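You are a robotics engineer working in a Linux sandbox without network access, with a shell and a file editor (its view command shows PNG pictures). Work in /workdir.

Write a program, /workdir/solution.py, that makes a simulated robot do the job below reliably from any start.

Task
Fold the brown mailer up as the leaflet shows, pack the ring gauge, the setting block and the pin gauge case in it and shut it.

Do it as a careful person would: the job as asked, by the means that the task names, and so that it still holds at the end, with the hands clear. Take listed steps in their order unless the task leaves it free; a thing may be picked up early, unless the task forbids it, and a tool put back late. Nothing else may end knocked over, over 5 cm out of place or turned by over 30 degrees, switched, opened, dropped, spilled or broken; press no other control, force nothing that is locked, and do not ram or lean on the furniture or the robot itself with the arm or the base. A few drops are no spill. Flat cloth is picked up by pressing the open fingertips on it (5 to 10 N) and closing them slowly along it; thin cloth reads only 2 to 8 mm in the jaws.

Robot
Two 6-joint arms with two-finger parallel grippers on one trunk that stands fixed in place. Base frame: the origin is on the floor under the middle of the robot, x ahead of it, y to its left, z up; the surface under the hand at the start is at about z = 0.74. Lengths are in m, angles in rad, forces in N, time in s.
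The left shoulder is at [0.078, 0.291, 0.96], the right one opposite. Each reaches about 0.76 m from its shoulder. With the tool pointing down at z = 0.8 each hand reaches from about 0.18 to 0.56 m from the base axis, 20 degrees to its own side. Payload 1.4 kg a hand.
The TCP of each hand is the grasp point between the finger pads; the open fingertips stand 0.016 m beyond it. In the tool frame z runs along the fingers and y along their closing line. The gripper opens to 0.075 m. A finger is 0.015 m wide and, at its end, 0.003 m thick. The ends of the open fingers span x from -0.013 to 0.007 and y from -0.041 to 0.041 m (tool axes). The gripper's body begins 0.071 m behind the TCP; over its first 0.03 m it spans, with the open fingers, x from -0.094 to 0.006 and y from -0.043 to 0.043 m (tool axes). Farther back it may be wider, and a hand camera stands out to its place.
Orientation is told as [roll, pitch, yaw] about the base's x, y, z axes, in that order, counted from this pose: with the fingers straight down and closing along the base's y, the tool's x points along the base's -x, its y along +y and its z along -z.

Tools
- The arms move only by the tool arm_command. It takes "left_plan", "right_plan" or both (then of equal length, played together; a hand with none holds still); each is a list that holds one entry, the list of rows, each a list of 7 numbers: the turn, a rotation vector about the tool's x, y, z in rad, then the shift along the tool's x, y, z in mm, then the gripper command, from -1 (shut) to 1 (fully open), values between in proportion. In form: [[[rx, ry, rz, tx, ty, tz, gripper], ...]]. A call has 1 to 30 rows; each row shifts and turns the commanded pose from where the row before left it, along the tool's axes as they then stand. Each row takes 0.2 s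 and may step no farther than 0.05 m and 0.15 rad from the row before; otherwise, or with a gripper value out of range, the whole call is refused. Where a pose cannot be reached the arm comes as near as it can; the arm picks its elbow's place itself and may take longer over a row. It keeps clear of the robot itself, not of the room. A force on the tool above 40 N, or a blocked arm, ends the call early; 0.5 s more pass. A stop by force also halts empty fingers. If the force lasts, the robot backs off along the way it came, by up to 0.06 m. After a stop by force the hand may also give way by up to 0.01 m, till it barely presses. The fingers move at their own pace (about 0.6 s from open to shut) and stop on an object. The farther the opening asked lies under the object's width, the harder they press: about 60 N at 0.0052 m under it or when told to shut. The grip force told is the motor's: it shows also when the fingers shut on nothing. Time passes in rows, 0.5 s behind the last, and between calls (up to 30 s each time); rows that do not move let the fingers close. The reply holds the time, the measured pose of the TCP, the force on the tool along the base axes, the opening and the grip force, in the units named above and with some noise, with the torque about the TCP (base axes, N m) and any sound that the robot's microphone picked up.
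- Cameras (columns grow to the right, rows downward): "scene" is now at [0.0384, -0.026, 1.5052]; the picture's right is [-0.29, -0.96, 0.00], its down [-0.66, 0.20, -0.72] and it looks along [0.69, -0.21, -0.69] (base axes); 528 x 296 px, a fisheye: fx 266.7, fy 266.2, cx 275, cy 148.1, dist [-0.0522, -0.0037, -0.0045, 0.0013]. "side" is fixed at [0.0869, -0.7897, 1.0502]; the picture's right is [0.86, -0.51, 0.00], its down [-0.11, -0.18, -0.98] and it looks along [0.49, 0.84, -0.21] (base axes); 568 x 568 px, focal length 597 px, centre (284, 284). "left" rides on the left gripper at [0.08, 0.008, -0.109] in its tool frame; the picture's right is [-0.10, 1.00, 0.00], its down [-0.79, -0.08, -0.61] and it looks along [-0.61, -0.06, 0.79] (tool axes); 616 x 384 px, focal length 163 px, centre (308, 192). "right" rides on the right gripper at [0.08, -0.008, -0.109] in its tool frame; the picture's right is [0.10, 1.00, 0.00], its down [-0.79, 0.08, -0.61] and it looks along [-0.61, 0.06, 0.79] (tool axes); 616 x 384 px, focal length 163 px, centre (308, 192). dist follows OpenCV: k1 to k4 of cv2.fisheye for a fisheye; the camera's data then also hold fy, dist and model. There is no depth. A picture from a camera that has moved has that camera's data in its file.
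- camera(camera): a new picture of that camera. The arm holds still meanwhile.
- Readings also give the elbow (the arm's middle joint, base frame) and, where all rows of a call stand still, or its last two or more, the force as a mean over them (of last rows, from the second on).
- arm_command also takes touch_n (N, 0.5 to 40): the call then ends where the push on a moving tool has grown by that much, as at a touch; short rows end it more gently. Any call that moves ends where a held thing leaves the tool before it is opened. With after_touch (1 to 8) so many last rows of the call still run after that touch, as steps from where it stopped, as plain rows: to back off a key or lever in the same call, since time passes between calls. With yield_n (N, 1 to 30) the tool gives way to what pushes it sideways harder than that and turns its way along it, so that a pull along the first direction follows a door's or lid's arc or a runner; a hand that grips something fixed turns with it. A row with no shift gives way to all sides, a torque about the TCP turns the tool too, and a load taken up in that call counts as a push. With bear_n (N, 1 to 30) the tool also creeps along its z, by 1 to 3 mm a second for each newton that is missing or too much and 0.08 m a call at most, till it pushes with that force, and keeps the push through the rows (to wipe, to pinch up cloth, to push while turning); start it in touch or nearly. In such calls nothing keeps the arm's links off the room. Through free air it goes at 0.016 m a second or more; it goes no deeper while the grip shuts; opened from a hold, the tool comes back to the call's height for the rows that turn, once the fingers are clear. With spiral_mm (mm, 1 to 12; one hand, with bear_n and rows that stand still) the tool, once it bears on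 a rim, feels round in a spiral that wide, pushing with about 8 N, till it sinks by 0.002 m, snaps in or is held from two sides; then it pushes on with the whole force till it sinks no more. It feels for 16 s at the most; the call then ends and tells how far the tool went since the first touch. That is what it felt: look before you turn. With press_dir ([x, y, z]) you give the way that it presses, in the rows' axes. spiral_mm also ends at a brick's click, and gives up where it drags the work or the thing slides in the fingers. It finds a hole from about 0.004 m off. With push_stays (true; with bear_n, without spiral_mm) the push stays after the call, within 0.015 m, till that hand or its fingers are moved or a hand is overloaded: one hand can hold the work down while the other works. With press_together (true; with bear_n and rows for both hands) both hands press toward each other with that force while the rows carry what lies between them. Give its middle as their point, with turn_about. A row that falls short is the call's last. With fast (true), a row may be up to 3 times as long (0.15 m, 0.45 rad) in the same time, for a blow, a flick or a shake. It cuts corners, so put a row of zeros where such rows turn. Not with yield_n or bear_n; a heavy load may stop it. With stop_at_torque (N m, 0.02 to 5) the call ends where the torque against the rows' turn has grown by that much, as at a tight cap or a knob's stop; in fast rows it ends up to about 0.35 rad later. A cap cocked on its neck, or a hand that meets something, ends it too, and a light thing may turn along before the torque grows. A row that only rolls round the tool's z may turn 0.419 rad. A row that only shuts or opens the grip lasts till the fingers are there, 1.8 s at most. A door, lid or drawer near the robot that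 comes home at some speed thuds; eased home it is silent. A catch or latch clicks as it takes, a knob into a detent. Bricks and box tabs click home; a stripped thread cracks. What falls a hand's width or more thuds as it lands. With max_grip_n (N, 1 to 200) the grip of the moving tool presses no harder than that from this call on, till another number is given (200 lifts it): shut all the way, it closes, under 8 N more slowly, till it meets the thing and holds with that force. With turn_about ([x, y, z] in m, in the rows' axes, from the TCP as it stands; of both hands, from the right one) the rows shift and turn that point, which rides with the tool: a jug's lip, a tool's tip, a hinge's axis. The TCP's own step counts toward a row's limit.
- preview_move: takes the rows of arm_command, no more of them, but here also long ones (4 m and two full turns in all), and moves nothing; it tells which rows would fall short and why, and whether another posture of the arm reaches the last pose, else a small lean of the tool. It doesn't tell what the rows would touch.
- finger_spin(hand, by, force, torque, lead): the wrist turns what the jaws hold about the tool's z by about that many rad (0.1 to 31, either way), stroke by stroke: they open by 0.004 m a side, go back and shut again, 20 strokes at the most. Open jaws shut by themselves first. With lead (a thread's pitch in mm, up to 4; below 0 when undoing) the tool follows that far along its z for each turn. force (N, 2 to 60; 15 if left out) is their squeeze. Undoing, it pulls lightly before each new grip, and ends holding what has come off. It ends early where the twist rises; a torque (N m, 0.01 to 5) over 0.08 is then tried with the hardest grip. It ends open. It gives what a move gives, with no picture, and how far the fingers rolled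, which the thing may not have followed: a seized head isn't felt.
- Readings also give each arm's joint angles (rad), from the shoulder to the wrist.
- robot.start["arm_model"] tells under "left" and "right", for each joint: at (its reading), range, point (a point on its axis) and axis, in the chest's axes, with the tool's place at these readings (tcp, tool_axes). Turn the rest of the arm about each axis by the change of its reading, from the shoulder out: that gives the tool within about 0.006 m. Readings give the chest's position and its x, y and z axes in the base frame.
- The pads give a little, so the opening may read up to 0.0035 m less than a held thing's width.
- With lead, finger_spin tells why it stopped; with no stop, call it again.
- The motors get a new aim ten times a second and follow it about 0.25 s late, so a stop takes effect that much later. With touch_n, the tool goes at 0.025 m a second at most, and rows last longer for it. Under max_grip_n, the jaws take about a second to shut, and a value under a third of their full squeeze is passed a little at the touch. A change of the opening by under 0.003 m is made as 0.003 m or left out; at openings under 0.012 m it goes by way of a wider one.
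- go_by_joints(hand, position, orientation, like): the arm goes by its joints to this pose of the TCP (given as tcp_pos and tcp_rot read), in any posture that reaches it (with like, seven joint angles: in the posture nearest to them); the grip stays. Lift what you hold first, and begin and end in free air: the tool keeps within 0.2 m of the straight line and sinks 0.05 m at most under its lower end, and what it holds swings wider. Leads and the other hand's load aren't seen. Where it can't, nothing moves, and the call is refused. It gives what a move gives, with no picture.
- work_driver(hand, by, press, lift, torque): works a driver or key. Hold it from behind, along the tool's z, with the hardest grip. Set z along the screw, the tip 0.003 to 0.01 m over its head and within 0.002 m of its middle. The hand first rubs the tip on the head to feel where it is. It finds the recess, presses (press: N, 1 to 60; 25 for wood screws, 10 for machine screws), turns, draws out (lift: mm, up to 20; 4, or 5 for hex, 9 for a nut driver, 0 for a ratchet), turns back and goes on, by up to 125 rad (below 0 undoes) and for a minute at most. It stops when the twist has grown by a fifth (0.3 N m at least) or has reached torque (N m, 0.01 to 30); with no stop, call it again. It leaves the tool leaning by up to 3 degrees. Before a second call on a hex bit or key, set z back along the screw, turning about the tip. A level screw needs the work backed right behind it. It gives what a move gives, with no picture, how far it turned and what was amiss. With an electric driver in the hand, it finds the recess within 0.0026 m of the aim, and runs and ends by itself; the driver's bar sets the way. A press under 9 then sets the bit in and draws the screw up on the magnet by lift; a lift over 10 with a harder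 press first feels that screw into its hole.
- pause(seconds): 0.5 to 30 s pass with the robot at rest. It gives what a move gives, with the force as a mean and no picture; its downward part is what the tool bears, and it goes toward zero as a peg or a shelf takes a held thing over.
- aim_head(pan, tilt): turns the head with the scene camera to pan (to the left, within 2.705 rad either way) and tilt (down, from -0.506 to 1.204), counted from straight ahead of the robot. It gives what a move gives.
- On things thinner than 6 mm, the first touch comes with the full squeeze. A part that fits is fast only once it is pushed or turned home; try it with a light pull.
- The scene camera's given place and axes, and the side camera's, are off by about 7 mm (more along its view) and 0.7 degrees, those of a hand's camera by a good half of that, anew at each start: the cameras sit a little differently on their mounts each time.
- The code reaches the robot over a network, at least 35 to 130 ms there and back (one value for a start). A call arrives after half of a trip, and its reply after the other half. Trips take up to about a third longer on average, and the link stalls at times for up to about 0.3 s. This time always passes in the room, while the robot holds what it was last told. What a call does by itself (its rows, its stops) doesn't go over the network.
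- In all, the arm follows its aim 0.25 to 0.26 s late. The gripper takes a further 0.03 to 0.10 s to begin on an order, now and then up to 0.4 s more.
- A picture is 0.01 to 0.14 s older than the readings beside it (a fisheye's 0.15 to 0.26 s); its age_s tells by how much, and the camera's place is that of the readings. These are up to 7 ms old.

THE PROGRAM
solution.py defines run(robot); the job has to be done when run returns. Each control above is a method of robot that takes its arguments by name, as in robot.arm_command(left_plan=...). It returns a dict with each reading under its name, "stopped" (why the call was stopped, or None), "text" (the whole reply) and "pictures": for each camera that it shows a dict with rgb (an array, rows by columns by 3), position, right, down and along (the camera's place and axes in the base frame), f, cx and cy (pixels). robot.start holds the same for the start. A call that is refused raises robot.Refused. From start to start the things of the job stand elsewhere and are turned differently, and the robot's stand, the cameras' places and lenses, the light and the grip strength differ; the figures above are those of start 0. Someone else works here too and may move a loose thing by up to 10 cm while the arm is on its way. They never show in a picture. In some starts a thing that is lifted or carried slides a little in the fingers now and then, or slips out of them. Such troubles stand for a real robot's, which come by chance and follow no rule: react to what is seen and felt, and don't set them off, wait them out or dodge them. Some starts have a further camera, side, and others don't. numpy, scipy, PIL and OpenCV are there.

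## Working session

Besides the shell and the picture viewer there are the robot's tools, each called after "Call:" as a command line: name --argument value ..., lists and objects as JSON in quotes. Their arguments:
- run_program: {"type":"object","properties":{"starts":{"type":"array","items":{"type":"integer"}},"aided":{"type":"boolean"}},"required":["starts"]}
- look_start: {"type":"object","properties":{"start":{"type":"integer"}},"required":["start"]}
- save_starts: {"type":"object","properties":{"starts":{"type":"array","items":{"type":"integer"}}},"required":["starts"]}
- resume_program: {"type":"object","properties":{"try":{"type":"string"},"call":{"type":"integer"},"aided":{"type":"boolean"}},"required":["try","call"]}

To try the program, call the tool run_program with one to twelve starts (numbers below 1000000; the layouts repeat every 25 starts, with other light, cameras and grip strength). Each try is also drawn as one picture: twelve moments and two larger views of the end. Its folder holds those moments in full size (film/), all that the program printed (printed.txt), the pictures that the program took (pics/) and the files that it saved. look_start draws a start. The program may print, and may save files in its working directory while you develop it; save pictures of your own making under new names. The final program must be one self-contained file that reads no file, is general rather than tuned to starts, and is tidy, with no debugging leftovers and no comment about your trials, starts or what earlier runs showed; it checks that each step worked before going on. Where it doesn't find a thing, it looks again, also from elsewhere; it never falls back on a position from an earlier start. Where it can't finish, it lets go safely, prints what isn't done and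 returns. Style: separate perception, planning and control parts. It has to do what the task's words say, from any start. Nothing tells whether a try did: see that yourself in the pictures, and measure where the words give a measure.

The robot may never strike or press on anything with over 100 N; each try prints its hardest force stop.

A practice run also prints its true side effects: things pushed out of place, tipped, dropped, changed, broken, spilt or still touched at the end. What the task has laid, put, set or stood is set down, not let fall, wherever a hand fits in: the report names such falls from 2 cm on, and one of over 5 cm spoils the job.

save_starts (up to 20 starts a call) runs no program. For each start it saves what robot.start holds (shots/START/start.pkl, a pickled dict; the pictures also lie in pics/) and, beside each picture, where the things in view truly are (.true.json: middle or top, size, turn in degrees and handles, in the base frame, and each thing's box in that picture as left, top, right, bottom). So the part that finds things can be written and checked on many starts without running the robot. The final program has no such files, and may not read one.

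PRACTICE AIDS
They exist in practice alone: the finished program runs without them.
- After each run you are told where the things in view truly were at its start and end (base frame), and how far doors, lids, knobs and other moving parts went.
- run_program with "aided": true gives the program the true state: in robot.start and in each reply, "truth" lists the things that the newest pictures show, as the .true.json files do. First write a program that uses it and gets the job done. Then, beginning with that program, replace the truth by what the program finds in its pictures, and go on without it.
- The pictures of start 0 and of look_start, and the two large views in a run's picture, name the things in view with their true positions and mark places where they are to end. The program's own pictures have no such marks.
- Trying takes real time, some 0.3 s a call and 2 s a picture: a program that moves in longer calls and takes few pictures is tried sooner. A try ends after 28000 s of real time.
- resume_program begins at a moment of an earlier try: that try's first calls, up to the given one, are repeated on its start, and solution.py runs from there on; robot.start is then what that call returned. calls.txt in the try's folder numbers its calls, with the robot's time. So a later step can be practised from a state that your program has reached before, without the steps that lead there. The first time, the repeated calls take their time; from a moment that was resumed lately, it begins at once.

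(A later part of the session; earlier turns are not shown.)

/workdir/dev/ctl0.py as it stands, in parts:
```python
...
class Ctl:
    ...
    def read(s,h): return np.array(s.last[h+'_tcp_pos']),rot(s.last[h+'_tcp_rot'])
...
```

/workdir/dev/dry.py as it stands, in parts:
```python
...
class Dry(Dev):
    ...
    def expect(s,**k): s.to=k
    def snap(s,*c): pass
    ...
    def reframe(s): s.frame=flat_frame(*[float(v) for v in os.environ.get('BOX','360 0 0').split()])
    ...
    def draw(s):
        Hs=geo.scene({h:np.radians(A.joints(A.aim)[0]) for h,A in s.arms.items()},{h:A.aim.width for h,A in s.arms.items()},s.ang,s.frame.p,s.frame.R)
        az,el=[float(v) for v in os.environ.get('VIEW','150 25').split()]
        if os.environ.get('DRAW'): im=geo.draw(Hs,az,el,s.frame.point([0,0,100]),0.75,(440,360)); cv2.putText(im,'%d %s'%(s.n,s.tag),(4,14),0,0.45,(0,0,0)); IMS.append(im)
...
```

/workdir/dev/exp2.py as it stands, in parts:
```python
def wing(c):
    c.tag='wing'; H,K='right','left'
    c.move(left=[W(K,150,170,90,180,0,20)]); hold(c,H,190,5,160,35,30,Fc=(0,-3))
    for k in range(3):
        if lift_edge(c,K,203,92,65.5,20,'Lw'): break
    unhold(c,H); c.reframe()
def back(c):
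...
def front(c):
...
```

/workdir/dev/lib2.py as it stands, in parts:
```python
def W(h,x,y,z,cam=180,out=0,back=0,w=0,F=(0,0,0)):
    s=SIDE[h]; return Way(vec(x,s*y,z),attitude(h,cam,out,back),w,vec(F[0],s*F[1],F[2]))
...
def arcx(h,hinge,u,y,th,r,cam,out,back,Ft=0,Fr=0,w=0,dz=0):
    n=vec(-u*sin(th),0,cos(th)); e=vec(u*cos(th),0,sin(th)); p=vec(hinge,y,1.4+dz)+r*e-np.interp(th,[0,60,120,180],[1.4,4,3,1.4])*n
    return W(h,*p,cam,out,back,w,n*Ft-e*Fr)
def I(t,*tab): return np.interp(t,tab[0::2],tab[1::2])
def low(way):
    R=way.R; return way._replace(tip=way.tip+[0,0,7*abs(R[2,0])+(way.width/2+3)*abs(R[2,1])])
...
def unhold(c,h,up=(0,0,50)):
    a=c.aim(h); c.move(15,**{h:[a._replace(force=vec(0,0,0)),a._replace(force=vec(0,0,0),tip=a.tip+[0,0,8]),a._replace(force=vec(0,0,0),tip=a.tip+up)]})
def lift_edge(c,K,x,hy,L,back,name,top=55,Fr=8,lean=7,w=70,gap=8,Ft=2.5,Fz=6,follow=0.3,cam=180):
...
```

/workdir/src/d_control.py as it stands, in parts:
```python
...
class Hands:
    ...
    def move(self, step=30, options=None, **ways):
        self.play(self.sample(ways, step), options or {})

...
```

```bash
cd /workdir/dev; cat b.sh hooks.py lib2.py exp2.py
```

```text
#!/bin/bash
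cd /workdir; cat src/[a-e]_*.py dev/hooks.py dev/lib2.py dev/$1 > solution.py
# ---- development hooks (never part of the final program) ----
import pickle, glob, os, sys
LOG=sys.stdout if os.environ.get('DRY') else open('log.txt','w')
def say(*a): print(*a,file=LOG,flush=True)
SHORT={'front wall':'F','back wall':'B','lid':'Lid','tuck flap':'T'}
for _s in ['left','right']:
    for _n,_k in [('front ear','fe'),('back ear','be'),('outer wall','o'),('wall top','t'),('inner wall','i'),('lid wing','w')]: SHORT[_s+' '+_n]=_s[0].upper()+_k
def things(tr): return tr['things'] if isinstance(tr,dict) else tr
def ints(v): return '('+' '.join('%.0f'%(x+0.0) for x in np.round(v)+0.0)+')'
class Dev(Hands):
    quiet=False
    def __init__(s,robot):
        super().__init__(robot); s.log=[]; s.states=[]; s.n=0; s.ang={}; s.box=None; s.st=None; s.tag=''; s.extra={}; s.items={}
        s.see(s.reply); s.resumed=False
        if s.reply['time']>0:
            q=s.q(); best=None
            for f in sorted(glob.glob('/workdir/runs/*/states.pkl'))[::-1]:
                for st in pickle.load(open(f,'rb')):
                    if 'arms' in st and abs(st['time']-s.reply['time'])<0.06 and np.abs(st['q']-q).max()<0.01: best=st
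                if best: break
            if best:
                for h,(o,c,a,l) in best['arms'].items(): A=s.arms[h]; A.offsets,A.command,A.aim,A.lead=o,Frame(*c),Way(*a),l
                s.frame=Frame(*best['frame']); s.ang={**best['ang'],**s.ang}; s.extra=best['extra']; s.n=best['n']; s.resumed=True; say('restored',f,s.n)
            else: say('NOT restored')
    def q(s): return np.r_[s.reply['left_joint angles'],s.reply['right_joint angles']]
    def see(s,r):
        tr=r.get('truth')
        if not tr: return
        T={t['name']:t for t in things(tr)}; s.T=T
        for n,k in SHORT.items():
            if 'brown mailer '+n in T: s.ang[k]=T['brown mailer '+n]['now']
        seen={k for n,k in SHORT.items() if 'brown mailer '+n in T}
        s.items.update({n:T[n] for n in ('ring gauge','setting block','pin gauge case') if n in T})
        m=T.get('brown mailer'); out=''
        if m:
            s.box=(m['centre'][0]*1000,m['centre'][1]*1000,(m['yaw']+180)%180-90); out='box %s z%.0f t%.0f '%(ints(s.box),m['centre'][2]*1000-741,m['tilt'])
        out+=' '.join('%s=%.0f'%(k,v) for k,v in s.ang.items() if abs(v)>0.6 and k in seen)
        if out!=s.st and not s.quiet: say('       ',out); s.st=out
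    def keep(s):
        s.states.append(dict(ft={h:np.r_[s.reply[h+'_wrist_force'],s.reply[h+'_ft_torque']] for h in SIDE},tcp={h:tuple(read_tcp(s.reply,h)) for h in SIDE},tag=s.tag,time=s.reply['time'],q=s.q(),n=s.n,frame=tuple(s.frame),ang=dict(s.ang),extra=pickle.loads(pickle.dumps(s.extra)),arms={h:(A.offsets.copy(),tuple(A.command),tuple(A.aim),A.lead) for h,A in s.arms.items()}))
    def play(s,path,options):
        for i in range(0,len(path),30):
            try: super().play(path[i:i+30],options)
            finally:
                s.n+=1; r=s.reply
                if not s.quiet: say('#%d %.0fs %s'%(s.n,r['time'],s.tag),*['| %s %s err%s F%s w%.1f'%(h[0],ints(s.aim(h).tip),ints(s.tip(h)-s.aim(h).tip),ints(s.force(h)),s.width(h)) for h in path[0]])
                odd=[l for l in r['text'].split('\n') if not l.startswith(('time','left_','right_','chest','head pan','left joints','right joints','truth'))]
                if odd or r['stopped']: say('   !!',r['stopped'],odd)
                s.see(r); s.keep()
    def snap(s,*cams):
        for cam in cams:
            r=s.robot.camera(camera=cam); s.n+=1; say('#%d pic'%s.n,cam); s.see(r)
            s.log.append(dict(kind='pic',n=s.n,cam=cam,pic=r['pictures'][cam],truth=r.get('truth'),ang=dict(s.ang),box=s.box,tag=s.tag,frame=tuple(s.frame),offsets={h:A.offsets.copy() for h,A in s.arms.items()},reply={k:v for k,v in s.reply.items() if k!='pictures'}))
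    def head(s,pan,tilt):
        s.reply=s.robot.aim_head(pan=pan,tilt=tilt); s.n+=1; s.keep()
    def reframe(s):
        if s.box: s.frame=flat_frame(*s.box)
    def expect(s,**k): pass
    def draw(s): pass
    def save(s): pickle.dump(s.log,open('log.pkl','wb')); pickle.dump(s.states,open('states.pkl','wb'))
OFF2={'left':vec(0.4,1.0,-1.6,1.9,2.3,-0.9),'right':vec(1.,-0.5,1.1,-2.1,1.7,0.7)}
def run(robot):
    c=(Dry if os.environ.get('DRY') else Dev)(robot)
    if not c.resumed:
        for h,A in c.arms.items(): A.offsets=OFF2[h]; A.restart(c.reply,75)
    try: experiment(c)
    except Trouble as e: say('TROUBLE',e); c.snap('left','right','side')
    finally: c.save()
def W(h,x,y,z,cam=180,out=0,back=0,w=0,F=(0,0,0)):
    s=SIDE[h]; return Way(vec(x,s*y,z),attitude(h,cam,out,back),w,vec(F[0],s*F[1],F[2]))
def drag(c,goal,x=0,y=130,out=10):
    c.tag='drag'
    c.move(**{h:[W(h,x,y,60,160,out),W(h,x,y,8,160,out)] for h in SIDE})
    way={h:W(h,x,y,3,160,out,F=(0,0,-4)) for h in SIDE}
    c.move(10,**{h:[way[h]] for h in SIDE})
    t0={h:c.tip(h) for h in SIDE}; old=c.frame; c.frame=goal; c.move(6,**{h:[way[h]] for h in SIDE})
    for k in range(3):
        miss={h:(t0[h]-c.tip(h))*[1,1,0] for h in SIDE}
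        if max(np.linalg.norm(m) for m in miss.values())<3: break
        way={h:way[h]._replace(tip=way[h].tip+miss[h]) for h in SIDE}; c.move(4,**{h:[way[h]] for h in SIDE})
    c.move(10,**{h:[W(h,x,y,3,160,out,F=(0,0,-4)),W(h,x,y,8,160,out),W(h,x,y,50,160,out)] for h in SIDE})
    c.reframe()
def arcx(h,hinge,u,y,th,r,cam,out,back,Ft=0,Fr=0,w=0,dz=0):
    n=vec(-u*sin(th),0,cos(th)); e=vec(u*cos(th),0,sin(th)); p=vec(hinge,y,1.4+dz)+r*e-np.interp(th,[0,60,120,180],[1.4,4,3,1.4])*n
    return W(h,*p,cam,out,back,w,n*Ft-e*Fr)
def I(t,*tab): return np.interp(t,tab[0::2],tab[1::2])
def low(way):
    R=way.R; return way._replace(tip=way.tip+[0,0,7*abs(R[2,0])+(way.width/2+3)*abs(R[2,1])])
def hold(c,h,x,y,cam,out,back=0,N=12,via=[],Fc=(0,0)):
    c.move(**{h:via+[W(h,x,y,45,cam,out,back),low(W(h,x,y,8,cam,out,back))]})
    c.move(10,**{h:[low(W(h,x,y,3,cam,out,back,F=(0,0,-N))),low(W(h,x,y,3,cam,out,back,F=(*Fc,-N)))]})
def unhold(c,h,up=(0,0,50)):
    a=c.aim(h); c.move(15,**{h:[a._replace(force=vec(0,0,0)),a._replace(force=vec(0,0,0),tip=a.tip+[0,0,8]),a._replace(force=vec(0,0,0),tip=a.tip+up)]})
def lift_edge(c,K,x,hy,L,back,name,top=55,Fr=8,lean=7,w=70,gap=8,Ft=2.5,Fz=6,follow=0.3,cam=180):
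    def P(th,r=L,Fz=0,Fr=0,Ft=0,dz=0):
        ln=lean+follow*th; e=vec(0,cos(th),sin(th)); n=vec(0,-sin(th),cos(th))
        p=vec(x,hy,dz+7*abs(sin(back)))+r*e+vec(0,-cos(ln),sin(ln))*w/2
        return W(K,*p,cam,ln,back,w,n*Ft-e*Fr-vec(0,0,Fz))
    c.move(**{K:[P(0,L+gap,dz=60),P(0,L+gap,dz=8)]})
    c.move(5,**{K:[P(0,L+gap),P(0,L+gap,Fz*0.7)]+[P(0,L+gap*(1-k),Fz*(0.7+0.3*k),Fr*k) for k in np.linspace(0,1,9)[1:]]+[P(0,L,Fz,Fr)]*2}); c.draw()
    t0=0
    for t1 in (30,top):
        c.expect(**{name:t1}); c.move(8,**{K:([P(0,L,Fz/2,Fr),P(0,L,0,Fr)] if t0==0 else [])+[P(t,L,0,I(t,20,Fr,50,Fr*0.7),I(t,0,0,14,Ft)) for t in np.arange(t0+5,t1+1,5)]}); t0=t1
        if (c.tip(K)-c.aim(K).tip)[1]*SIDE[K]<-22: say('   SLIP'); a=c.aim(K); c.move(**{K:[a._replace(tip=a.tip+[0,0,30],force=vec(0,0,0))]}); return False
    c.draw(); c.expect(**{name:0.56*(top-14)})
    c.move(8,**{K:[P(top*0.7,L,0,Fr*0.5,1),P(top*0.45,L,0,1,0),P(top*0.45,L+10),P(top*0.45,L+10,dz=15),P(top*0.45,L+10,dz=50)]})
    return True
def wing(c):
    c.tag='wing'; H,K='right','left'
    c.move(left=[W(K,150,170,90,180,0,20)]); hold(c,H,190,5,160,35,30,Fc=(0,-3))
    for k in range(3):
        if lift_edge(c,K,203,92,65.5,20,'Lw'): break
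    unhold(c,H); c.reframe()
def back(c):
    c.tag='back'; H,K='right','left'
    c.move(left=[W(K,190,190,80,180,40,15),W(K,200,185,30,180,54,10)])
    hold(c,H,5,-10,100,33,20,N=16)
    def A(t,Ft=1):
        return arcx(K,61.5,1,70,t,I(t,0,140,90,135),180,I(t,10,58,25,66,100,60),I(t,0,10,60,5,90,0),Ft)
    def B(t,Ft=1,Fr=0):
        return arcx(K,61.5,1,I(t,55,70,95,30),t,I(t,55,137,95,165,130,165,180,100),180,I(t,55,63,120,58,150,45,175,30),I(t,0,10,60,5,90,0),Ft,Fr)
    c.move(10,left=[W(K,200,175,7,180,54,10),W(K,200,122,7,180,54,10)]); c.move(7,left=[W(K,200,102,13,180,56,10,F=(0,-1,1)),W(K,199,82,22,180,58,10,F=(0,-1,1)),A(15,2)]); c.draw()
    for t0,t1 in [(15,50),(50,100)]:
        c.expect(B=t1); c.move(10,left=[A(t,2) for t in np.arange(t0+5,t1+1,5)])
    c.draw()
    c.expect(B=50); c.move(15,left=[A(t,0) for t in np.arange(100,39,-10)]); c.draw()
    unhold(c,H); c.reframe(); hold(c,H,-5,180,170,35,5,N=18,Fc=(1,0))
    for t0,t1 in [(45,120),(120,150),(150,180)]:
        c.expect(B=t1); c.move(10,left=[B(t,I(t,50,0,100,1.5,150,2,180,5)) for t in np.arange(t0+5,t1+1,5)]); c.draw()
    c.snap('side')
    c.expect(B=88); c.move(15,left=[B(t,0) for t in np.arange(180,74,-7)]+[W(K,105,220,170,170,55)]); unhold(c,H); c.snap('side'); c.reframe()
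def front(c):
    c.tag='front'; H,K='right','left'
    c.move(left=[W(K,-40,220,130,180,20,0),W(K,-75,180,90,180,0,-8)]); hold(c,H,-28,5,130,38,5,N=16,Fc=(0,-2),via=[W(H,-28,140,120,130,38,5)])
    for k in range(3):
        if lift_edge(c,K,-80,100,59.5,-8,'Lfe',Fr=7): break
    def A(t,Ft=1,y=None):
        return arcx(K,-61.5,-1,I(t,20,82,60,75,100,60) if y is None else y,t,I(t,0,55,60,58,180,55),I(t,10,180,45,150,90,110),I(t,10,58,45,55,90,40,170,30),I(t,0,-8,60,0,120,10),Ft)
    c.move(left=[W(K,-105,190,50,180,40,-8),W(K,-108,185,25,180,54,-8)])
    c.move(10,left=[W(K,-108,175,7,180,54,-8),W(K,-108,128,7,180,54,-8)]); c.draw()
    c.move(6,left=[W(K,-110,110,10,180,56,-8,F=(0,-1,1)),W(K,-112,92,16,180,58,-8,F=(0,-2,2)),A(20,3.5)]); c.draw()
    for t0,t1 in [(20,45),(45,80)]:
        c.expect(F=t1); c.move(6,left=[A(t,3.5) for t in np.arange(t0+5,t1+1,5)]); c.draw()
    c.expect(F=38); c.move(10,left=[A(t,0) for t in np.arange(80,29,-10)])
    unhold(c,H,(0,0,20)); c.reframe(); hold(c,H,24,20,110,35,15,N=16,Fc=(-2,0))
    for t0,t1 in [(30,90),(90,130),(130,180)]:
        c.expect(F=t1); c.move(8,left=[A(t,I(t,35,0,80,3.5,150,3.5,180,7)) for t in np.arange(t0+5,t1+1,5)]); c.draw()
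    c.snap('side')
    c.expect(F=88); c.move(10,left=[A(t,0) for t in np.arange(180,69,-10)]+[W(K,-90,70,110,110,35),W(K,-60,200,150,130,20)]); unhold(c,H,(-10,-20,110)); c.snap('side'); c.reframe()
def experiment(c):
    c.reframe()
    if c.n<14: wing(c)
    back(c); front(c)
```

```bash
cd /workdir/dev; cat dry.py geo.py last.sh sheet.py srch.py
```

```text
import os,sys,pickle; os.environ['DRY']='1'
import geo; from scipy.spatial import cKDTree; from PIL import Image
exec(open('/workdir/solution.py').read())
IMS=[]
class Dry(Dev):
    def __init__(s,robot): super().__init__(robot); s.to={}; s.box=None; s.pts={}
    def tip(s,h): return s.aim(h).tip
    def force(s,h): return -s.aim(h).force
    def width(s,h): return s.aim(h).width
    def expect(s,**k): s.to=k
    def snap(s,*c): pass
    def head(s,*a): pass
    def save(s): pass
    def reframe(s): s.frame=flat_frame(*[float(v) for v in os.environ.get('BOX','360 0 0').split()])
    def play(s,path,options):
        worst={}; a0=dict(s.ang)
        def note(k,v,i,info=''):
            if k not in worst or v<worst[k][0]: worst[k]=(v,i,info)
        for i,pt in enumerate(path):
            for k,v in s.to.items(): s.ang[k]=a0.get(k,0)+(v-a0.get(k,0))*(i+1)/len(path)
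            for h,w in pt.items():
                row=s.arms[h].row(w); q,m=s.arms[h].joints(w); note('ik '+h[0],m,i,ints(q))
                if np.linalg.norm(row[:3])>0.149 or np.linalg.norm(row[3:6])>49: note('ROW',-1,i,str(np.round(row,2)))
            for h,A in s.arms.items():
                if h in pt or h not in s.pts: s.pts[h]=geo.hand(h,np.radians(A.joints(A.aim)[0]),A.aim.width)
            P={h:np.vstack(v[1:]) for h,v in s.pts.items()}; name=lambda h,j:ints(s.pts[h][0][j]) if j<len(s.pts[h][0]) else 'arm'
            d,k=cKDTree(P['left']).query(P['right'],distance_upper_bound=40); j=d.argmin()
            if np.isfinite(d[j]): note('hands',d[j],i,name('left',k[j])+name('right',j))
            if any(A.aim.force.any() for A in s.arms.values()) and i%2==len(path)%2^1:
                C={h:np.vstack(geo.hand(h,np.radians(inverse(h,A.command)[0]+A.offsets),A.aim.width)[1:]) for h,A in s.arms.items()}
                d,k=cKDTree(C['left']).query(C['right'],distance_upper_bound=40); j=d.argmin()
                if np.isfinite(d[j]): note('hands-cmd',d[j],i,name('left',k[j])+name('right',j))
                for h in pt:
                    note('ik-cmd '+h[0],inverse(h,s.arms[h].command)[1],i); Q=C[h]; d=np.hypot(np.maximum(Q[:,0]-160,0),np.maximum(np.abs(Q[:,2]-130)-25,0))+1e3*(Q[:,2]>200); note('beam-cmd '+h[0],d.min(),i,name(h,d.argmin()))
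            for h in (s.arms if s.to else pt):
                t=s.pts[h][0]; far=np.r_[t[:,2]<-12,np.ones(len(s.pts[h][2]),bool)]; idx=np.where(far)[0]; Q=P[h][far]
                note('table '+h[0],Q[:,2].min()+4,i,name(h,idx[Q[:,2].argmin()]))
                d=np.hypot(np.maximum(Q[:,0]-160,0),np.maximum(np.abs(Q[:,2]-130)-25,0))+1e3*(Q[:,2]>200); note('beam '+h[0],d.min(),i,name(h,idx[d.argmin()]))
                for n,(d,j) in geo.panel_dist(Q,s.ang,s.frame.p,s.frame.R).items(): note(n+' '+h[0],d+6,i,name(h,idx[j]))
        s.to={}; s.n+=1
        bad=['%s %.0f@%d%s'%(k,v-(0 if k[:2] in('ik','ha','be','RO') else 4 if k[:2]=='ta' else 6),i,info) for k,(v,i,info) in worst.items() if v<(5 if k[:2]=='ik' else 13)]
        if bad: say('%d %s [%d]:'%(s.n,s.tag,len(path)),'; '.join(bad))
    def draw(s):
        Hs=geo.scene({h:np.radians(A.joints(A.aim)[0]) for h,A in s.arms.items()},{h:A.aim.width for h,A in s.arms.items()},s.ang,s.frame.p,s.frame.R)
        az,el=[float(v) for v in os.environ.get('VIEW','150 25').split()]
        if os.environ.get('DRAW'): im=geo.draw(Hs,az,el,s.frame.point([0,0,100]),0.75,(440,360)); cv2.putText(im,'%d %s'%(s.n,s.tag),(4,14),0,0.45,(0,0,0)); IMS.append(im)
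class Fake: start=pickle.load(open('/workdir/shots/2/start.pkl','rb'))
Fake.start.pop('truth',None)
run(Fake)
if IMS:
    while len(IMS)%4: IMS.append(IMS[0]*0)
    Image.fromarray(np.vstack([np.hstack(IMS[i:i+4]) for i in range(0,len(IMS),4)])).save('/tmp/a.png')
"""Development-only geometry: clearances and drawings (mm, base frame, z=0 table)."""
import numpy as np, cv2
from scipy.spatial import cKDTree, ConvexHull
from kin import *
def hullpts(V,ds=6):
    V=np.array(V,float); H=ConvexHull(V); out=[V]
    for t in H.simplices:
        a,b,c=V[t]; n=int(max(np.linalg.norm(b-a),np.linalg.norm(c-a),np.linalg.norm(c-b))/ds)+1
        u,v=np.meshgrid(np.arange(n+1),np.arange(n+1)); m=u+v<=n
        out.append(a+np.outer(u[m]/n,b-a)+np.outer(v[m]/n,c-a))
    P=np.vstack(out); _,i=np.unique((P/(ds*0.7)).round(),axis=0,return_index=True)
    return np.vstack([V,P[i]])
def boxv(x,y,z): return [(a,b,c) for a in x for b in y for c in z]
def cyl(cx,r,z): return [(cx+r*np.cos(a),r*np.sin(a),c) for a in np.arange(10)*0.628 for c in z]
FING=[[(7,0,16),(7,3,16),(-7,0,16),(-7,3,16),(7,0,-18),(7,9,-18),(-35,0,-18),(-35,7,-18)],
      [(7,0,-18),(7,9,-18),(-35,0,-18),(-35,7,-18),(7,0,-55),(7,23,-55),(-45,0,-29),(-45,8,-29),(-60,0,-55),(-60,23,-55)],
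      [(-45,0,-29),(-45,8,-29),(-70,0,-46),(-70,18,-46),(-92,0,-55),(-92,23,-55),(-92,0,-64),(-92,23,-64),(7,0,-64),(7,23,-64),(7,23,-55),(7,0,-55)]]
BODY=[boxv((6,-94),(-43,43),(-71,-88)),cyl(-44,29,(-88,-190)),boxv((-72,-94),(-15,15),(-88,-110)),boxv((-15,80),(-5,5),(-116,-126))]
CAM=[(80+a,b,-118+c) for a,c in [(17,3),(-3,17),(-17,-3),(3,-17)] for b in (-20,20)]
FP=np.vstack([hullpts(f,4) for f in FING]); BP=np.vstack([hullpts(b) for b in BODY+[CAM]])
SPH=np.array([(np.cos(a)*np.sin(b),np.sin(a)*np.sin(b),np.cos(b)) for b in np.linspace(0.2,2.94,7) for a in np.arange(10)*0.628])
def arm_hulls(h,q):
    s=SIDE[h]; Z=Rz(-s*q[0]); o=np.array([60,300*s,220.]); P=lambda r,z:o+Z@[r*1000,0,z*1000]
    r,z=L0+L1*np.sin(q[1]),L1*np.cos(q[1]); E=P(r,z); r+=L2*np.sin(q[1]+q[2]-A2); z+=L2*np.cos(q[1]+q[2]-A2); J4=P(r,z)
    th=q[1]+q[2]+q[3]; W=P(r+L3*np.sin(th),z+L3*np.cos(th)); ax=Z@[np.cos(th),0,-np.sin(th)]
    return [np.vstack([a+ra*SPH,b+rb*SPH]) for a,b,ra,rb in [(o,E,40,40),(E+[0,0,40],J4,35,36),(J4,W-ax*45,36,32),(W,W-ax*45,30,32)]]
def hand(h,q,w,dense=True):
    p,R=fk(h,q); p=(p-[0,0,0.74])*1000
    if dense:
        tool=np.vstack([FP+[0,w/2,0],(FP+[0,w/2,0])*[1,-1,1],BP]); A=arm_hulls(h,q)
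        arm=np.vstack([a[:70]*(1-u)+a[70:]*u for a in A[1:] for u in np.linspace(0,1,9 if a is A[1] else 4)])
        return tool,p+tool@R.T,arm
    Hs=[(np.array(f,float)+[0,w/2,0])*[1,s,1] for f in FING for s in (1,-1)]+[np.array(b,float) for b in BODY+[CAM]]
    return [p+v@R.T for v in Hs]+arm_hulls(h,q)[1:]
# panels: name: parent, hinge point, hinge axis, outline (flat)
def panels():
    T={'base':(None,None,None,[(-61.5,-103.3),(61.5,-103.3),(61.5,103.3),(-61.5,103.3)]),
       'F':('base',(-61.5,0),(0,1),[(-61.5,-100),(-61.5,100),(-134.5,100),(-134.5,-100)]),
       'B':('base',(61.5,0),(0,-1),[(61.5,-100),(134.6,-100),(134.6,100),(61.5,100)]),
       'Lid':('B',(134.6,0),(0,-1),[(134.6,-92),(253.5,-92),(253.5,92),(134.6,92)]),
       'T':('Lid',(253.5,0),(0,-1),[(253.5,-88),(303,-88),(316,-83),(321,-70),(321,70),(316,83),(303,88),(253.5,88)])}
    for k,s in (('L',1),('R',-1)):
        m=lambda P,sx=1:[(x*sx,y*s) for x,y in P]; ear=[(63.5,100),(132,100),(131.5,136),(117,159.5),(67,159.5),(63.5,156)]
        T[k+'fe']=('F',(0,100*s),(s,0),m(ear,-1)); T[k+'be']=('B',(0,100*s),(s,0),m(ear))
        T[k+'o']=('base',(0,103.3*s),(s,0),m([(-63,103.3),(63,103.3),(63,176.3),(-63,176.3)]))
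        T[k+'t']=(k+'o',(0,176.3*s),(s,0),m([(-60,176.3),(60,176.3),(60,183.1),(-60,183.1)]))
        T[k+'i']=(k+'t',(0,183.1*s),(s,0),m([(-59.5,183.1),(59.5,183.1),(55.5,254),(-55.5,254)]))
        T[k+'w']=('Lid',(0,92*s),(s,0),m([(136.5,92),(246,92),(223,157.5),(189,157.5),(165,142),(148,124),(140,111),(136.5,100)]))
    return T
PAN=panels()
def frames(ang):
    Fr={'base':(np.eye(3),np.zeros(3))}
    for n,(par,pt,ax,_) in PAN.items():
        if par is None: continue
        R0,t0=Fr[par]; R=Rot.from_rotvec(np.radians(ang.get(n,0))*np.array([*ax,0.])).as_matrix(); c=np.array([*pt,1.4])
        Fr[n]=(R0@R,t0+R0@(c-R@c))
    return Fr
def panel_dist(P,ang,o,B):
    P=(P-o)@B; out={}
    for n,(R,t) in frames(ang).items():
        Q=(P-t)@R; poly=np.array(PAN[n][3],float); a=poly; e=np.roll(poly,-1,0)-a
        near=np.where((np.abs(Q[:,2])<45)&(Q[:,:2]>poly.min(0)-45).all(1)&(Q[:,:2]<poly.max(0)+45).all(1))[0]
        if not len(near): continue
        Q=Q[near]; d=Q[:,None,:2]-a; u=np.clip((d*e).sum(2)/(e*e).sum(1),0,1); D=np.linalg.norm(d-u[...,None]*e,axis=2).min(1)
        cr=e[:,0]*d[...,1]-e[:,1]*d[...,0]; D[(cr>0).all(1)|(cr<0).all(1)]=0
        D=np.hypot(D,Q[:,2]-1.4)-1.4; k=D.argmin(); out[n]=(D[k],near[k])
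    return out
def beam_dist(P):
    return np.hypot(np.maximum(P[:,0]-130,0),np.maximum(np.abs(P[:,2]-130)-25,0)).min()
def draw(hulls,az,el,ctr,scale=0.9,size=(520,440)):
    a,e=np.radians([az,el]); v=np.array([np.cos(a)*np.cos(e),np.sin(a)*np.cos(e),np.sin(e)]); r=np.cross([0,0,1],v); r/=np.linalg.norm(r); u=np.cross(v,r)
    im=np.full((size[1],size[0],3),235,np.uint8); zb=np.full(size[::-1],-1e9); Y,X=np.mgrid[:size[1],:size[0]]
    for V,col in hulls:
        V=np.array(V,float)-ctr; S=np.c_[size[0]/2+scale*V@r,size[1]/2-scale*V@u,V@v]; H=ConvexHull(V)
        for t,eq in zip(H.simplices,H.equations):
            n=eq[:3]
            if n@v<1e-3: continue
            m=np.zeros(size[::-1],np.uint8); cv2.fillConvexPoly(m,(S[t,:2]*16).astype(np.int32),1,shift=4); m=m>0
            z=(-eq[3]-(X[m]-size[0]/2)/scale*(n@r)+(Y[m]-size[1]/2)/scale*(n@u))/(n@v); z=np.clip(z,S[t,2].min(),S[t,2].max()); k=z>zb[m]
            zb[Y[m][k],X[m][k]]=z[k]; im[Y[m][k],X[m][k]]=np.array(col)*(0.6+0.4*(n@(v*0.5+u*0.7+r*0.5)))
    return im
def scene(qs,ws,ang,o,B):
    Hs=[(boxv((60,130),(-380,380),(105,155)),(90,90,90))]
    for h,col in (('left',(110,140,230)),('right',(110,210,130))): Hs+=[(v,col) for v in hand(h,qs[h],ws[h],False)]
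    for n,(R,t) in frames(ang).items():
        V=np.array([(*p,z) for p in PAN[n][3] for z in (0,2.8)]); Hs.append(((V@R.T+t)@B.T+o,(230,180,110) if len(n)!=2 and n[-1]!='e' else (215,150,90)))
    return Hs
#!/bin/bash
d=$(ls -d /workdir/runs/* | tail -1); echo $d; cat $d/log.txt; tail -5 $d/printed.txt
import sys,glob,os
from PIL import Image, ImageDraw
# usage: sheet.py [run] [cols] [first] [last] [scale]
a=sys.argv[1:]
d=sorted(glob.glob('/workdir/runs/*'))[-1] if not a or a[0]=='-' else sorted(glob.glob('/workdir/runs/'+a[0]+'*'))[0]
cols=int(a[1]) if len(a)>1 else 3
fs=[f for f in sorted(glob.glob(d+'/pics/*.png')) if not os.path.basename(f).startswith('000')]
if len(a)>2: fs=eval('fs[%s]'%a[2]) if ',' not in a[2] else [fs[int(i)] for i in a[2].split(',') if i]
sc=float(a[3]) if len(a)>3 else 1
w,h=int(616*sc),int(384*sc)
W=Image.new('RGB',(w*cols,h*((len(fs)+cols-1)//cols)))
for k,f in enumerate(fs):
    im=Image.open(f).convert('RGB')
    if im.size==(568,568): im=im.crop((0,184,568,568)) if os.environ.get('CROP','1')=='1' else im.resize((384,384))
    im=im.resize((int(im.size[0]*sc),int(im.size[1]*sc)),Image.LANCZOS); ImageDraw.Draw(im).text((3,3),os.path.basename(f)[:-4],fill=(255,255,0)); W.paste(im,(w*(k%cols),h*(k//cols)))
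W.save('/tmp/a.png'); print(d,len(fs))
import geo,itertools
exec(open('../src/a_kin.py').read())
def clear(h,x,y,cam,out,back,bx=365,w=0):
    R=attitude(h,cam,out,back); tip=vec(bx+x,SIDE[h]*y,8); q,m=inverse(h,Frame(tip-R@FINGERTIP,R))
    P=geo.hand(h,np.radians(q),w); Q=np.vstack(P[1:])
    beam=(np.hypot(np.maximum(Q[:,0]-160,0),np.maximum(np.abs(Q[:,2]-130)-25,0))+1e3*(Q[:,2]>200)).min()
    L=Q-[bx+61.5,0,0]; r=np.hypot(L[:,0],L[:,2]); th=atan2(L[:,2],L[:,0]); ay=np.abs(L[:,1])
    inside=((ay<100)&(r<270))|((ay<168)&(r<175))
    return m,beam,th[inside].min(),Q[np.r_[P[0][:,2]<-12,np.ones(len(P[2]),bool)],2].min()
res=[]
for cam,out,back in itertools.product([60,80,100,120,140],[30,40,50,60],[20,30,40,50]):
    m,b,t,z=clear('right',-30,0,cam,out,back)
    if m>5 and b>15 and z>12: res.append((round(t),cam,out,back,round(m),round(b),round(z)))
print(*sorted(res)[::-1][:14],sep='\n')
```

View /workdir/start0/pics/000_scene.png

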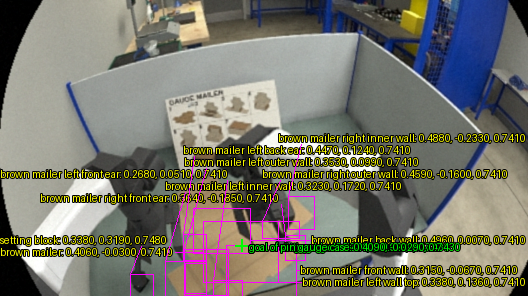

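```bash
cd /workdir; cat shots/2/pics/000_scene.true.json | head -c 6000; ls runs/028_start2 runs/028_start2/pics; cat runs/028_start2/log.txt
```

```text
{"time_s": 0.0, "things": [{"name": "brown mailer", "centre": [0.389, 0.031, 0.741], "size": [0.206, 0.123, 0.003], "yaw": -88.0, "tilt": 0, "foot_top_z": [0.74, 0.743], "box": [201, 122, 272, 170]}, {"name": "ring gauge", "centre": [0.727, 0.368, 0.748], "size": [0.052, 0.052, 0.016], "yaw": -105.0, "tilt": 0, "foot_top_z": [0.74, 0.756], "box": [136, 78, 149, 92]}, {"name": "brown mailer inside", "top": [0.393, 0.031, 0.743], "size": [0.162, 0.096], "yaw": -88.0}, {"name": "setting block", "centre": [0.535, 0.274, 0.748], "size": [0.06, 0.028, 0.016], "yaw": 149.0, "tilt": 0, "foot_top_z": [0.74, 0.756], "box": [154, 112, 169, 130]}, {"name": "pin gauge case", "centre": [0.511, -0.377, 0.748], "size": [0.085, 0.04, 0.016], "yaw": -105.0, "tilt": 0, "foot_top_z": [0.74, 0.756], "box": [331, 86, 355, 98]}, {"name": "brown mailer right front ear", "centre": [0.297, -0.1, 0.741], "handles": [[0.302, -0.122, 0.741]], "moves": "turns", "axis": [-1.0, -0.03, 0.0], "pivot": [0.294, -0.073, 0.741], "now": -0.0, "shut_open": [90.0, 0.0], "box": [271, 152, 293, 176]}, {"name": "brown mailer front wall", "centre": [0.292, 0.027, 0.741], "moves": "turns", "axis": [-0.03, 1.0, 0.0], "pivot": [0.328, 0.029, 0.741], "now": 0.0, "shut_open": [90.0, 0.0], "box": [207, 155, 276, 193]}, {"name": "brown mailer right outer wall", "centre": [0.394, -0.109, 0.741], "moves": "turns", "axis": [-1.0, -0.03, 0.0], "pivot": [0.393, -0.072, 0.741], "now": -0.0, "shut_open": [90.0, 0.0], "box": [263, 119, 292, 155]}, {"name": "brown mailer right wall top", "centre": [0.396, -0.149, 0.741], "moves": "turns", "axis": [-1.0, -0.03, 0.0], "pivot": [0.396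, -0.145, 0.741], "now": 0.0, "shut_open": [90.0, 0.0]}, {"name": "brown mailer right inner wall", "centre": [0.397, -0.188, 0.741], "handles": [[0.398, -0.217, 0.741]], "moves": "turns", "axis": [-1.0, -0.03, 0.0], "pivot": [0.396, -0.152, 0.741], "now": 0.0, "shut_open": [90.0, 0.0], "box": [298, 121, 318, 145]}, {"name": "brown mailer right back ear", "centre": [0.491, -0.093, 0.741], "handles": [[0.487, -0.115, 0.741]], "moves": "turns", "axis": [-1.0, -0.03, 0.0], "pivot": [0.492, -0.066, 0.741], "now": 0.0, "shut_open": [90.0, 0.0]}, {"name": "brown mailer left front ear", "centre": [0.288, 0.155, 0.741], "handles": [[0.292, 0.177, 0.741]], "moves": "turns", "axis": [1.0, 0.03, 0.0], "pivot": [0.287, 0.127, 0.741], "now": -0.0, "shut_open": [90.0, 0.0], "box": [190, 169, 211, 192]}, {"name": "brown mailer back wall", "centre": [0.488, 0.034, 0.741], "moves": "turns", "axis": [0.03, -1.0, 0.0], "pivot": [0.451, 0.033, 0.741], "now": -0.0, "shut_open": [90.0, 0.0], "box": [198, 104, 259, 135]}, {"name": "brown mailer left inner wall", "centre": [0.382, 0.25, 0.741], "handles": [[0.381, 0.278, 0.741]], "moves": "turns", "axis": [1.0, 0.03, 0.0], "pivot": [0.383, 0.214, 0.741], "now": 0.0, "shut_open": [90.0, 0.0], "box": [159, 142, 182, 178]}, {"name": "brown mailer left outer wall", "centre": [0.385, 0.171, 0.741], "moves": "turns", "axis": [1.0, 0.03, 0.0], "pivot": [0.386, 0.134, 0.741], "now": 0.0, "shut_open": [90.0, 0.0], "box": [180, 135, 206, 175]}, {"name": "brown mailer left wall top", "centre": [0.383, 0.211, 0.741], "moves": "turns", "axis": [1.0, 0.03, 0.0], "pivot": [0.383, 0.207, 0.741], "now": 0.0, "shut_open": [90.0, 0.0], "box": [179, 141, 184, 174]}]}runs/028_start2:
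calls.txt
film
film.png
log.pkl
log.txt
pics
printed.txt
solution.py
states.pkl

runs/028_start2/pics:
044_side.json
044_side.png
050_side.json
050_side.png
        box (369 5 0) z1 t0 Lw=25
restored /workdir/runs/026_start2/states.pkl 14
#15 34s back | l (200 185 30) err(-1 0 0) F(-8 -2 2) w0.0
#16 37s back | r (5 10 13) err(-3 -2 -3) F(1 0 2) w0.0
#17 39s back | r (5 10 8) err(-7 -8 -5) F(-3 -5 25) w0.0
        box (369 5 0) z0 t0 Lw=25
#18 42s back | l (200 122 7) err(-2 3 -5) F(5 2 -1) w0.0
        box (369 5 0) z0 t0 Lw=32
#19 44s back | l (196 70 35) err(6 16 -7) F(4 4 -3) w0.0
        box (372 3 -3) z0 t0 B=10 Lw=50 Lid=3
#20 48s back | l (152 70 104) err(5 14 -7) F(0 2 0) w0.0
        box (372 3 -3) z0 t0 B=46 Lw=39 Lid=7
#21 52s back | l (41 70 135) err(10 2 -4) F(8 1 0) w0.0
        box (372 3 -3) z0 t0 B=100 Lw=25 Lid=1 T=-2
#22 55s back | l (152 70 104) err(1 0 1) F(-6 -1 2) w0.0
        box (372 3 -3) z0 t0 B=60 Lw=26 Lid=2 T=-1
#23 58s back | r (5 10 58) err(2 0 1) F(0 0 -2) w0.0
        box (361 -2 -1) z1 t0 B=55 Lw=26 Lid=2 T=-1
#24 61s back | r (-5 -165 11) err(-3 -1 -2) F(-1 1 2) w0.0
        box (361 -3 0) z1 t0 B=54 Lw=26 Lid=2 T=-1
#25 63s back | r (-5 -165 6) err(-7 -4 -4) F(-2 -2 20) w0.0
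        box (360 -3 0) z1 t0 B=54 Rt=1 Lw=26 Lid=2 T=-1
#26 67s back | l (65 35 163) err(-3 1 -3) F(6 0 -1) w0.0
        box (360 -3 0) z4 t2 B=88 Rfe=2 Rbe=-1 Ro=2 Rt=1 Lw=25 Lid=4 T=-1
#27 70s back | l (-18 30 146) err(-3 1 -3) F(6 1 0) w0.0
        box (360 -3 0) z1 t0 B=119 Rfe=1 Rbe=-1 Rt=1 Lw=25 Lid=5 T=-1
#28 73s back | l (-58 30 73) err(-7 -1 2) F(1 1 3) w0.0
        box (360 -3 0) z0 t0 B=139 Rfe=1 Rbe=-5 Rt=1 Lw=25 Lid=23 T=-1
#29 76s back | l (-38 30 3) err(-28 -1 24) F(-7 7 20) w0.0
        box (360 -3 0) z0 t0 B=142 Rbe=-11 Rt=1 Lw=12 Lid=58 T=-13
#30 pic side
#31 82s back | l (87 43 155) err(-1 1 0) F(0 0 0) w0.0
        box (360 -3 0) z0 t0 B=85 Rfe=1 Rbe=-1 Rt=1 Lbe=-1 Lw=19 Lid=31 T=-1
#32 86s back | l (105 220 170) err(-1 1 0) F(-5 -2 -1) w0.0
        box (360 -3 0) z0 t0 B=85 Rfe=1 Rbe=-1 Rt=1 Lbe=-1 Lw=19 Lid=31
#33 89s back | r (-5 -165 56) err(1 0 3) F(1 -1 -2) w0.0
        box (360 -2 0) z0 t0 B=85 Rfe=1 Rbe=-1 Rt=1 Lbe=-1 Lw=19 Lid=30
#34 pic side
```

```bash
cd /workdir/dev; python3 - <<'E'
s=open('lib2.py').read()
s=s.replace("""def hold(c,h,x,y,cam,out,back=0,N=12,via=[],Fc=(0,0)):
    c.move(**{h:via+[W(h,x,y,45,cam,out,back),low(W(h,x,y,8,cam,out,back))]})
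    c.move(10,**{h:[low(W(h,x,y,3,cam,out,back,F=(0,0,-N))),low(W(h,x,y,3,cam,out,back,F=(*Fc,-N)))]})""",
"""def hold(c,h,x,y,cam,out,back=0,N=12,via=[],Fc=(0,0),w=0,z=45):
    c.move(**{h:via+[W(h,x,y,z,cam,out,back,w),low(W(h,x,y,8,cam,out,back,w))]})
    c.move(10,**{h:[low(W(h,x,y,3,cam,out,back,w,F=(0,0,-N))),low(W(h,x,y,3,cam,out,back,w,F=(*Fc,-N)))]})""")
open('lib2.py','w').write(s)
s=open('exp2.py').read()
s=s.replace("hold(c,H,-5,180,170,35,5,N=18,Fc=(1,0))","hold(c,H,0,188,90,40,0,N=16,w=70,via=[W(H,0,190,70,90,40,0,70)])")
i=s.index('def front'); 
s=s[:i]+'''def front(c):
    c.tag='front'; H,K='right','left'
    c.move(left=[W(K,-40,220,130,180,20,0),W(K,-80,180,90,180,0,0)]); hold(c,H,-22,5,90,38,5,N=16,Fc=(0,-2),via=[W(H,-10,170,110,90,38,5),W(H,-22,60,100,90,38,5)])
    for k in range(3):
        if lift_edge(c,K,-85,100,59.5,0,'Lfe',Fr=7): break
    def A(t,Ft=1,y=None):
        return arcx(K,-61.5,-1,I(t,20,82,60,75,100,60) if y is None else y,t,I(t,0,55,60,58,180,55),I(t,10,180,45,150,90,110),I(t,10,58,45,55,90,45),I(t,0,-8,60,0,120,10),Ft)
    def B(t,Ft=1):
        return arcx(K,-61.5,-1,I(t,40,75,80,20),t,I(t,0,55,60,58,180,55),I(t,10,180,45,150,90,110),I(t,10,58,45,55,90,40,170,30),I(t,0,-8,60,0,120,10),Ft)
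    c.move(left=[W(K,-105,190,50,180,40,-8),W(K,-108,185,25,180,54,-8)])
    c.move(10,left=[W(K,-108,175,7,180,54,-8),W(K,-108,128,7,180,54,-8)]); c.draw()
    c.move(6,left=[W(K,-110,110,10,180,56,-8,F=(0,-1,1)),W(K,-112,92,16,180,58,-8,F=(0,-2,2)),A(20,3.5)]); c.draw()
    for t0,t1 in [(20,45),(45,90)]:
        c.expect(F=t1); c.move(6,left=[A(t,3.5) for t in np.arange(t0+5,t1+1,5)]); c.draw()
    c.expect(F=42); c.move(10,left=[A(t,0) for t in np.arange(90,29,-10)])
    unhold(c,H,(0,0,90)); c.reframe(); hold(c,H,0,188,90,40,0,N=16,w=70,via=[W(H,0,190,100,90,40,0,70)])
    for t0,t1 in [(30,90),(90,130),(130,180)]:
        c.expect(F=t1); c.move(8,left=[B(t,I(t,35,0,80,3.5,150,3.5,180,7)) for t in np.arange(t0+5,t1+1,5)]); c.draw()
    c.snap('side')
    c.expect(F=88); c.move(10,left=[B(t,0) for t in np.arange(180,69,-10)]+[W(K,-90,40,110,110,35),W(K,-60,200,150,130,20)]); unhold(c,H,(0,0,110)); c.snap('side'); c.reframe()
def experiment(c):
    c.reframe()
    if c.n<14: wing(c)
    back(c); front(c)
'''
open('exp2.py','w').write(s)
E
./b.sh exp2.py; BOX="372 0 0" DRAW=1 python3 dry.py
```

```text
13 back [9]: Lw l -1@8(-6 0 -12)
14 back [10]: Lw l -1@1(5 8 -12)
15 back [14]: Lid l 0@13(-13 -7 -12); Lw l -1@11(-17 0 -51)
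16 back [20]: Lid l -1@6(-6 -8 -12); Lw l -1@16(7 -2 -18); Lid r 5@19(-94 -43 -71)
17 back [13]: Lid l -1@1(-2 -8 -12); Lw l -1@5(7 -8 -33)
21 back [31]: Lid l -1@12(7 -9 -36); T l -1@14(7 -19 -44); Lw l -1@10(7 -9 -36); Rw r 6@22(-92 -35 -55)
22 back [12]: Lid l 2@0(7 9 -18); Lw l 5@0(7 19 -44); Rw r 4@3(-92 38 -55)
24 back [44]: Rw r 4@23(-92 38 -55)
35 front [8]: Lfe l -1@7(-20 1 -18)
36 front [11]: beam l 13@10(97 -20 -115); Lfe l -1@2(-23 7 -12)
37 front [10]: beam l 13@0(97 -20 -115); F l 4@9(7 -2 -14); Lfe l -1@9(7 5 -18)
38 front [18]: F l -1@17(5 8 -12); Lfe l -1@1(7 2 -14); F r -1@17(6 32 -77); Rfe r 6@17(83 20 -120)
39 front [18]: F l -1@5(7 2 -14); Lfe l -1@9(7 10 -22); F r -1@0(6 35 -71)
43 front [24]: F l -1@9(4 10 -22); Lfe l -1@1(-6 14 -31)
44 front [8]: F l 1@0(5 8 -12)
```

```bash
cd /workdir/dev; sed -i 's/hold(c,H,-22,5,90,38,5,N=16,Fc=(0,-2),via=\[W(H,-10,170,110,90,38,5),W(H,-22,60,100,90,38,5)\])/hold(c,H,-8,5,90,35,0,N=16,Fc=(0,-2),via=[W(H,-10,170,110,90,38,0),W(H,-10,60,100,90,38,0)])/; s/for t0,t1 in \[(20,45),(45,90)\]/for t0,t1 in [(20,45),(45,85)]/; s/np.arange(90,29,-10)/np.arange(85,29,-10)/' exp2.py; ./b.sh exp2.py; BOX="372 0 0" python3 dry.py
```

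```text
13 back [9]: Lw l -1@8(-6 0 -12)
14 back [10]: Lw l -1@1(5 8 -12)
15 back [14]: Lid l 0@13(-13 -7 -12); Lw l -1@11(-17 0 -51)
16 back [20]: Lid l -1@6(-6 -8 -12); Lw l -1@16(7 -2 -18); Lid r 5@19(-94 -43 -71)
17 back [13]: Lid l -1@1(-2 -8 -12); Lw l -1@5(7 -8 -33)
21 back [31]: Lid l -1@12(7 -9 -36); T l -1@14(7 -19 -44); Lw l -1@10(7 -9 -36); Rw r 6@22(-92 -35 -55)
22 back [12]: Lid l 2@0(7 9 -18); Lw l 5@0(7 19 -44); Rw r 4@3(-92 38 -55)
24 back [44]: Rw r 4@23(-92 38 -55)
35 front [8]: Lfe l -1@7(-20 1 -18)
36 front [11]: beam l 13@10(97 -20 -115); Lfe l -1@2(-23 7 -12)
37 front [10]: beam l 13@0(97 -20 -115); F l 4@9(7 -2 -14); Lfe l -1@9(7 5 -18)
38 front [16]: F l -1@13(7 7 -18); Lfe l -1@1(7 2 -14)
39 front [16]: F l -1@0(7 4 -14); Lfe l -1@15(-3 9 -20)
43 front [23]: F l -1@6(3 9 -18); Lfe l -1@2(-3 14 -31)
44 front [8]: F l 1@0(5 8 -12)
```

Call:
resume_program --try "026_start2" --call 14 --aided true

```text
start 2: the program ran to its end; ended at 173 s after 53 calls; force stops 0; side effects: none; picture: runs/029_start2/film.png
truly, at the start (base frame, m): brown mailer middle [0.389, 0.031, 0.741], turned -88.0 degrees; ring gauge middle [0.727, 0.368, 0.748], turned -105.0 degrees; brown mailer inside top [0.393, 0.031, 0.743], turned -88.0 degrees; setting block middle [0.535, 0.274, 0.748], turned 149.0 degrees; pin gauge case middle [0.511, -0.377, 0.748], turned -105.0 degrees; brown mailer right front ear middle [0.297, -0.1, 0.741], turned to -0.0 degrees (shut 90.0, open 0.0); brown mailer front wall middle [0.292, 0.027, 0.741], turned to 0.0 degrees (shut 90.0, open 0.0); brown mailer right outer wall middle [0.394, -0.109, 0.741], turned to -0.0 degrees (shut 90.0, open 0.0); brown mailer right wall top middle [0.396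, -0.149, 0.741], turned to 0.0 degrees (shut 90.0, open 0.0); brown mailer right inner wall middle [0.397, -0.188, 0.741], turned to 0.0 degrees (shut 90.0, open 0.0); brown mailer right back ear middle [0.491, -0.093, 0.741], turned to 0.0 degrees (shut 90.0, open 0.0); brown mailer left front ear middle [0.288, 0.155, 0.741], turned to -0.0 degrees (shut 90.0, open 0.0); brown mailer back wall middle [0.488, 0.034, 0.741], turned to -0.0 degrees (shut 90.0, open 0.0); brown mailer left inner wall middle [0.382, 0.25, 0.741], turned to 0.0 degrees (shut 90.0, open 0.0); brown mailer left outer wall middle [0.385, 0.171, 0.741], turned to 0.0 degrees (shut 90.0, open 0.0); brown mailer left wall top middle [0.383, 0.211, 0.741], turned to 0.0 degrees (shut 90.0, open 0.0)
truly, at the end (base frame, m): brown mailer middle [0.393, 0.082, 0.741], turned -96.0 degrees; ring gauge middle [0.727, 0.368, 0.748], turned -105.0 degrees; brown mailer inside top [0.397, 0.082, 0.743], turned -96.0 degrees; setting block middle [0.535, 0.274, 0.748], turned 149.0 degrees; pin gauge case middle [0.511, -0.377, 0.748], turned -105.0 degrees; brown mailer right wall top middle [0.376, -0.097, 0.742], turned to -0.6 degrees (shut 90.0, open 0.0); brown mailer right inner wall middle [0.372, -0.136, 0.741], turned to 0.5 degrees (shut 90.0, open 0.0); brown mailer right outer wall middle [0.379, -0.057, 0.742], turned to 0.0 degrees (shut 90.0, open 0.0); brown mailer right lid wing middle [0.507, -0.049, 0.839], turned to -5.5 degrees (shut 90.0, open 0.0); brown mailer right back ear middle [0.472, -0.054, 0.76], turned to 1.2 degrees (shut 90.0, open 0.0); brown mailer left inner wall middle [0.415, 0.3, 0.742], turned to -0.4 degrees (shut 90.0, open 0.0); brown mailer left wall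 top middle [0.411, 0.261, 0.742], turned to -0.4 degrees (shut 90.0, open 0.0); brown mailer right front ear middle [0.284, -0.035, 0.742], turned to 1.1 degrees (shut 90.0, open 0.0); brown mailer left front ear middle [0.31, 0.219, 0.742], turned to 0.8 degrees (shut 90.0, open 0.0); brown mailer left outer wall middle [0.407, 0.221, 0.742], turned to 0.4 degrees (shut 90.0, open 0.0); brown mailer left lid wing middle [0.513, 0.186, 0.839], turned to 32.1 degrees (shut 90.0, open 0.0)
truly, parts that move: brown mailer right front ear turns from 90 (shut) to 0 (open) degrees: -0 at the start, -0 to 1.8 on the way, 1.1 at the end; brown mailer front wall turns from 90 (shut) to 0 (open) degrees: 0 at the start, -0.1 to 0.2 on the way, 0 at the end; brown mailer right outer wall turns from 90 (shut) to 0 (open) degrees: -0 at the start, -0.1 to 2.3 on the way, 0 at the end; brown mailer right wall top turns from 90 (shut) to 0 (open) degrees: 0 at the start, -0.8 to 0.1 on the way, -0.6 at the end; brown mailer right inner wall turns from 90 (shut) to 0 (open) degrees: 0 at the start, 0 to 0.9 on the way, 0.5 at the end; brown mailer right back ear turns from 90 (shut) to 0 (open) degrees: 0 at the start, -9.9 to 1.2 on the way, 1.2 at the end; brown mailer left front ear turns from 90 (shut) to 0 (open) degrees: -0 at the start, -4 to 1.1 on the way, 0.8 at the end; brown mailer back wall turns from 90 (shut) to 0 (open) degrees: -0 at the start, -0.1 to 140.9 on the way, 11.3 at the end
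```

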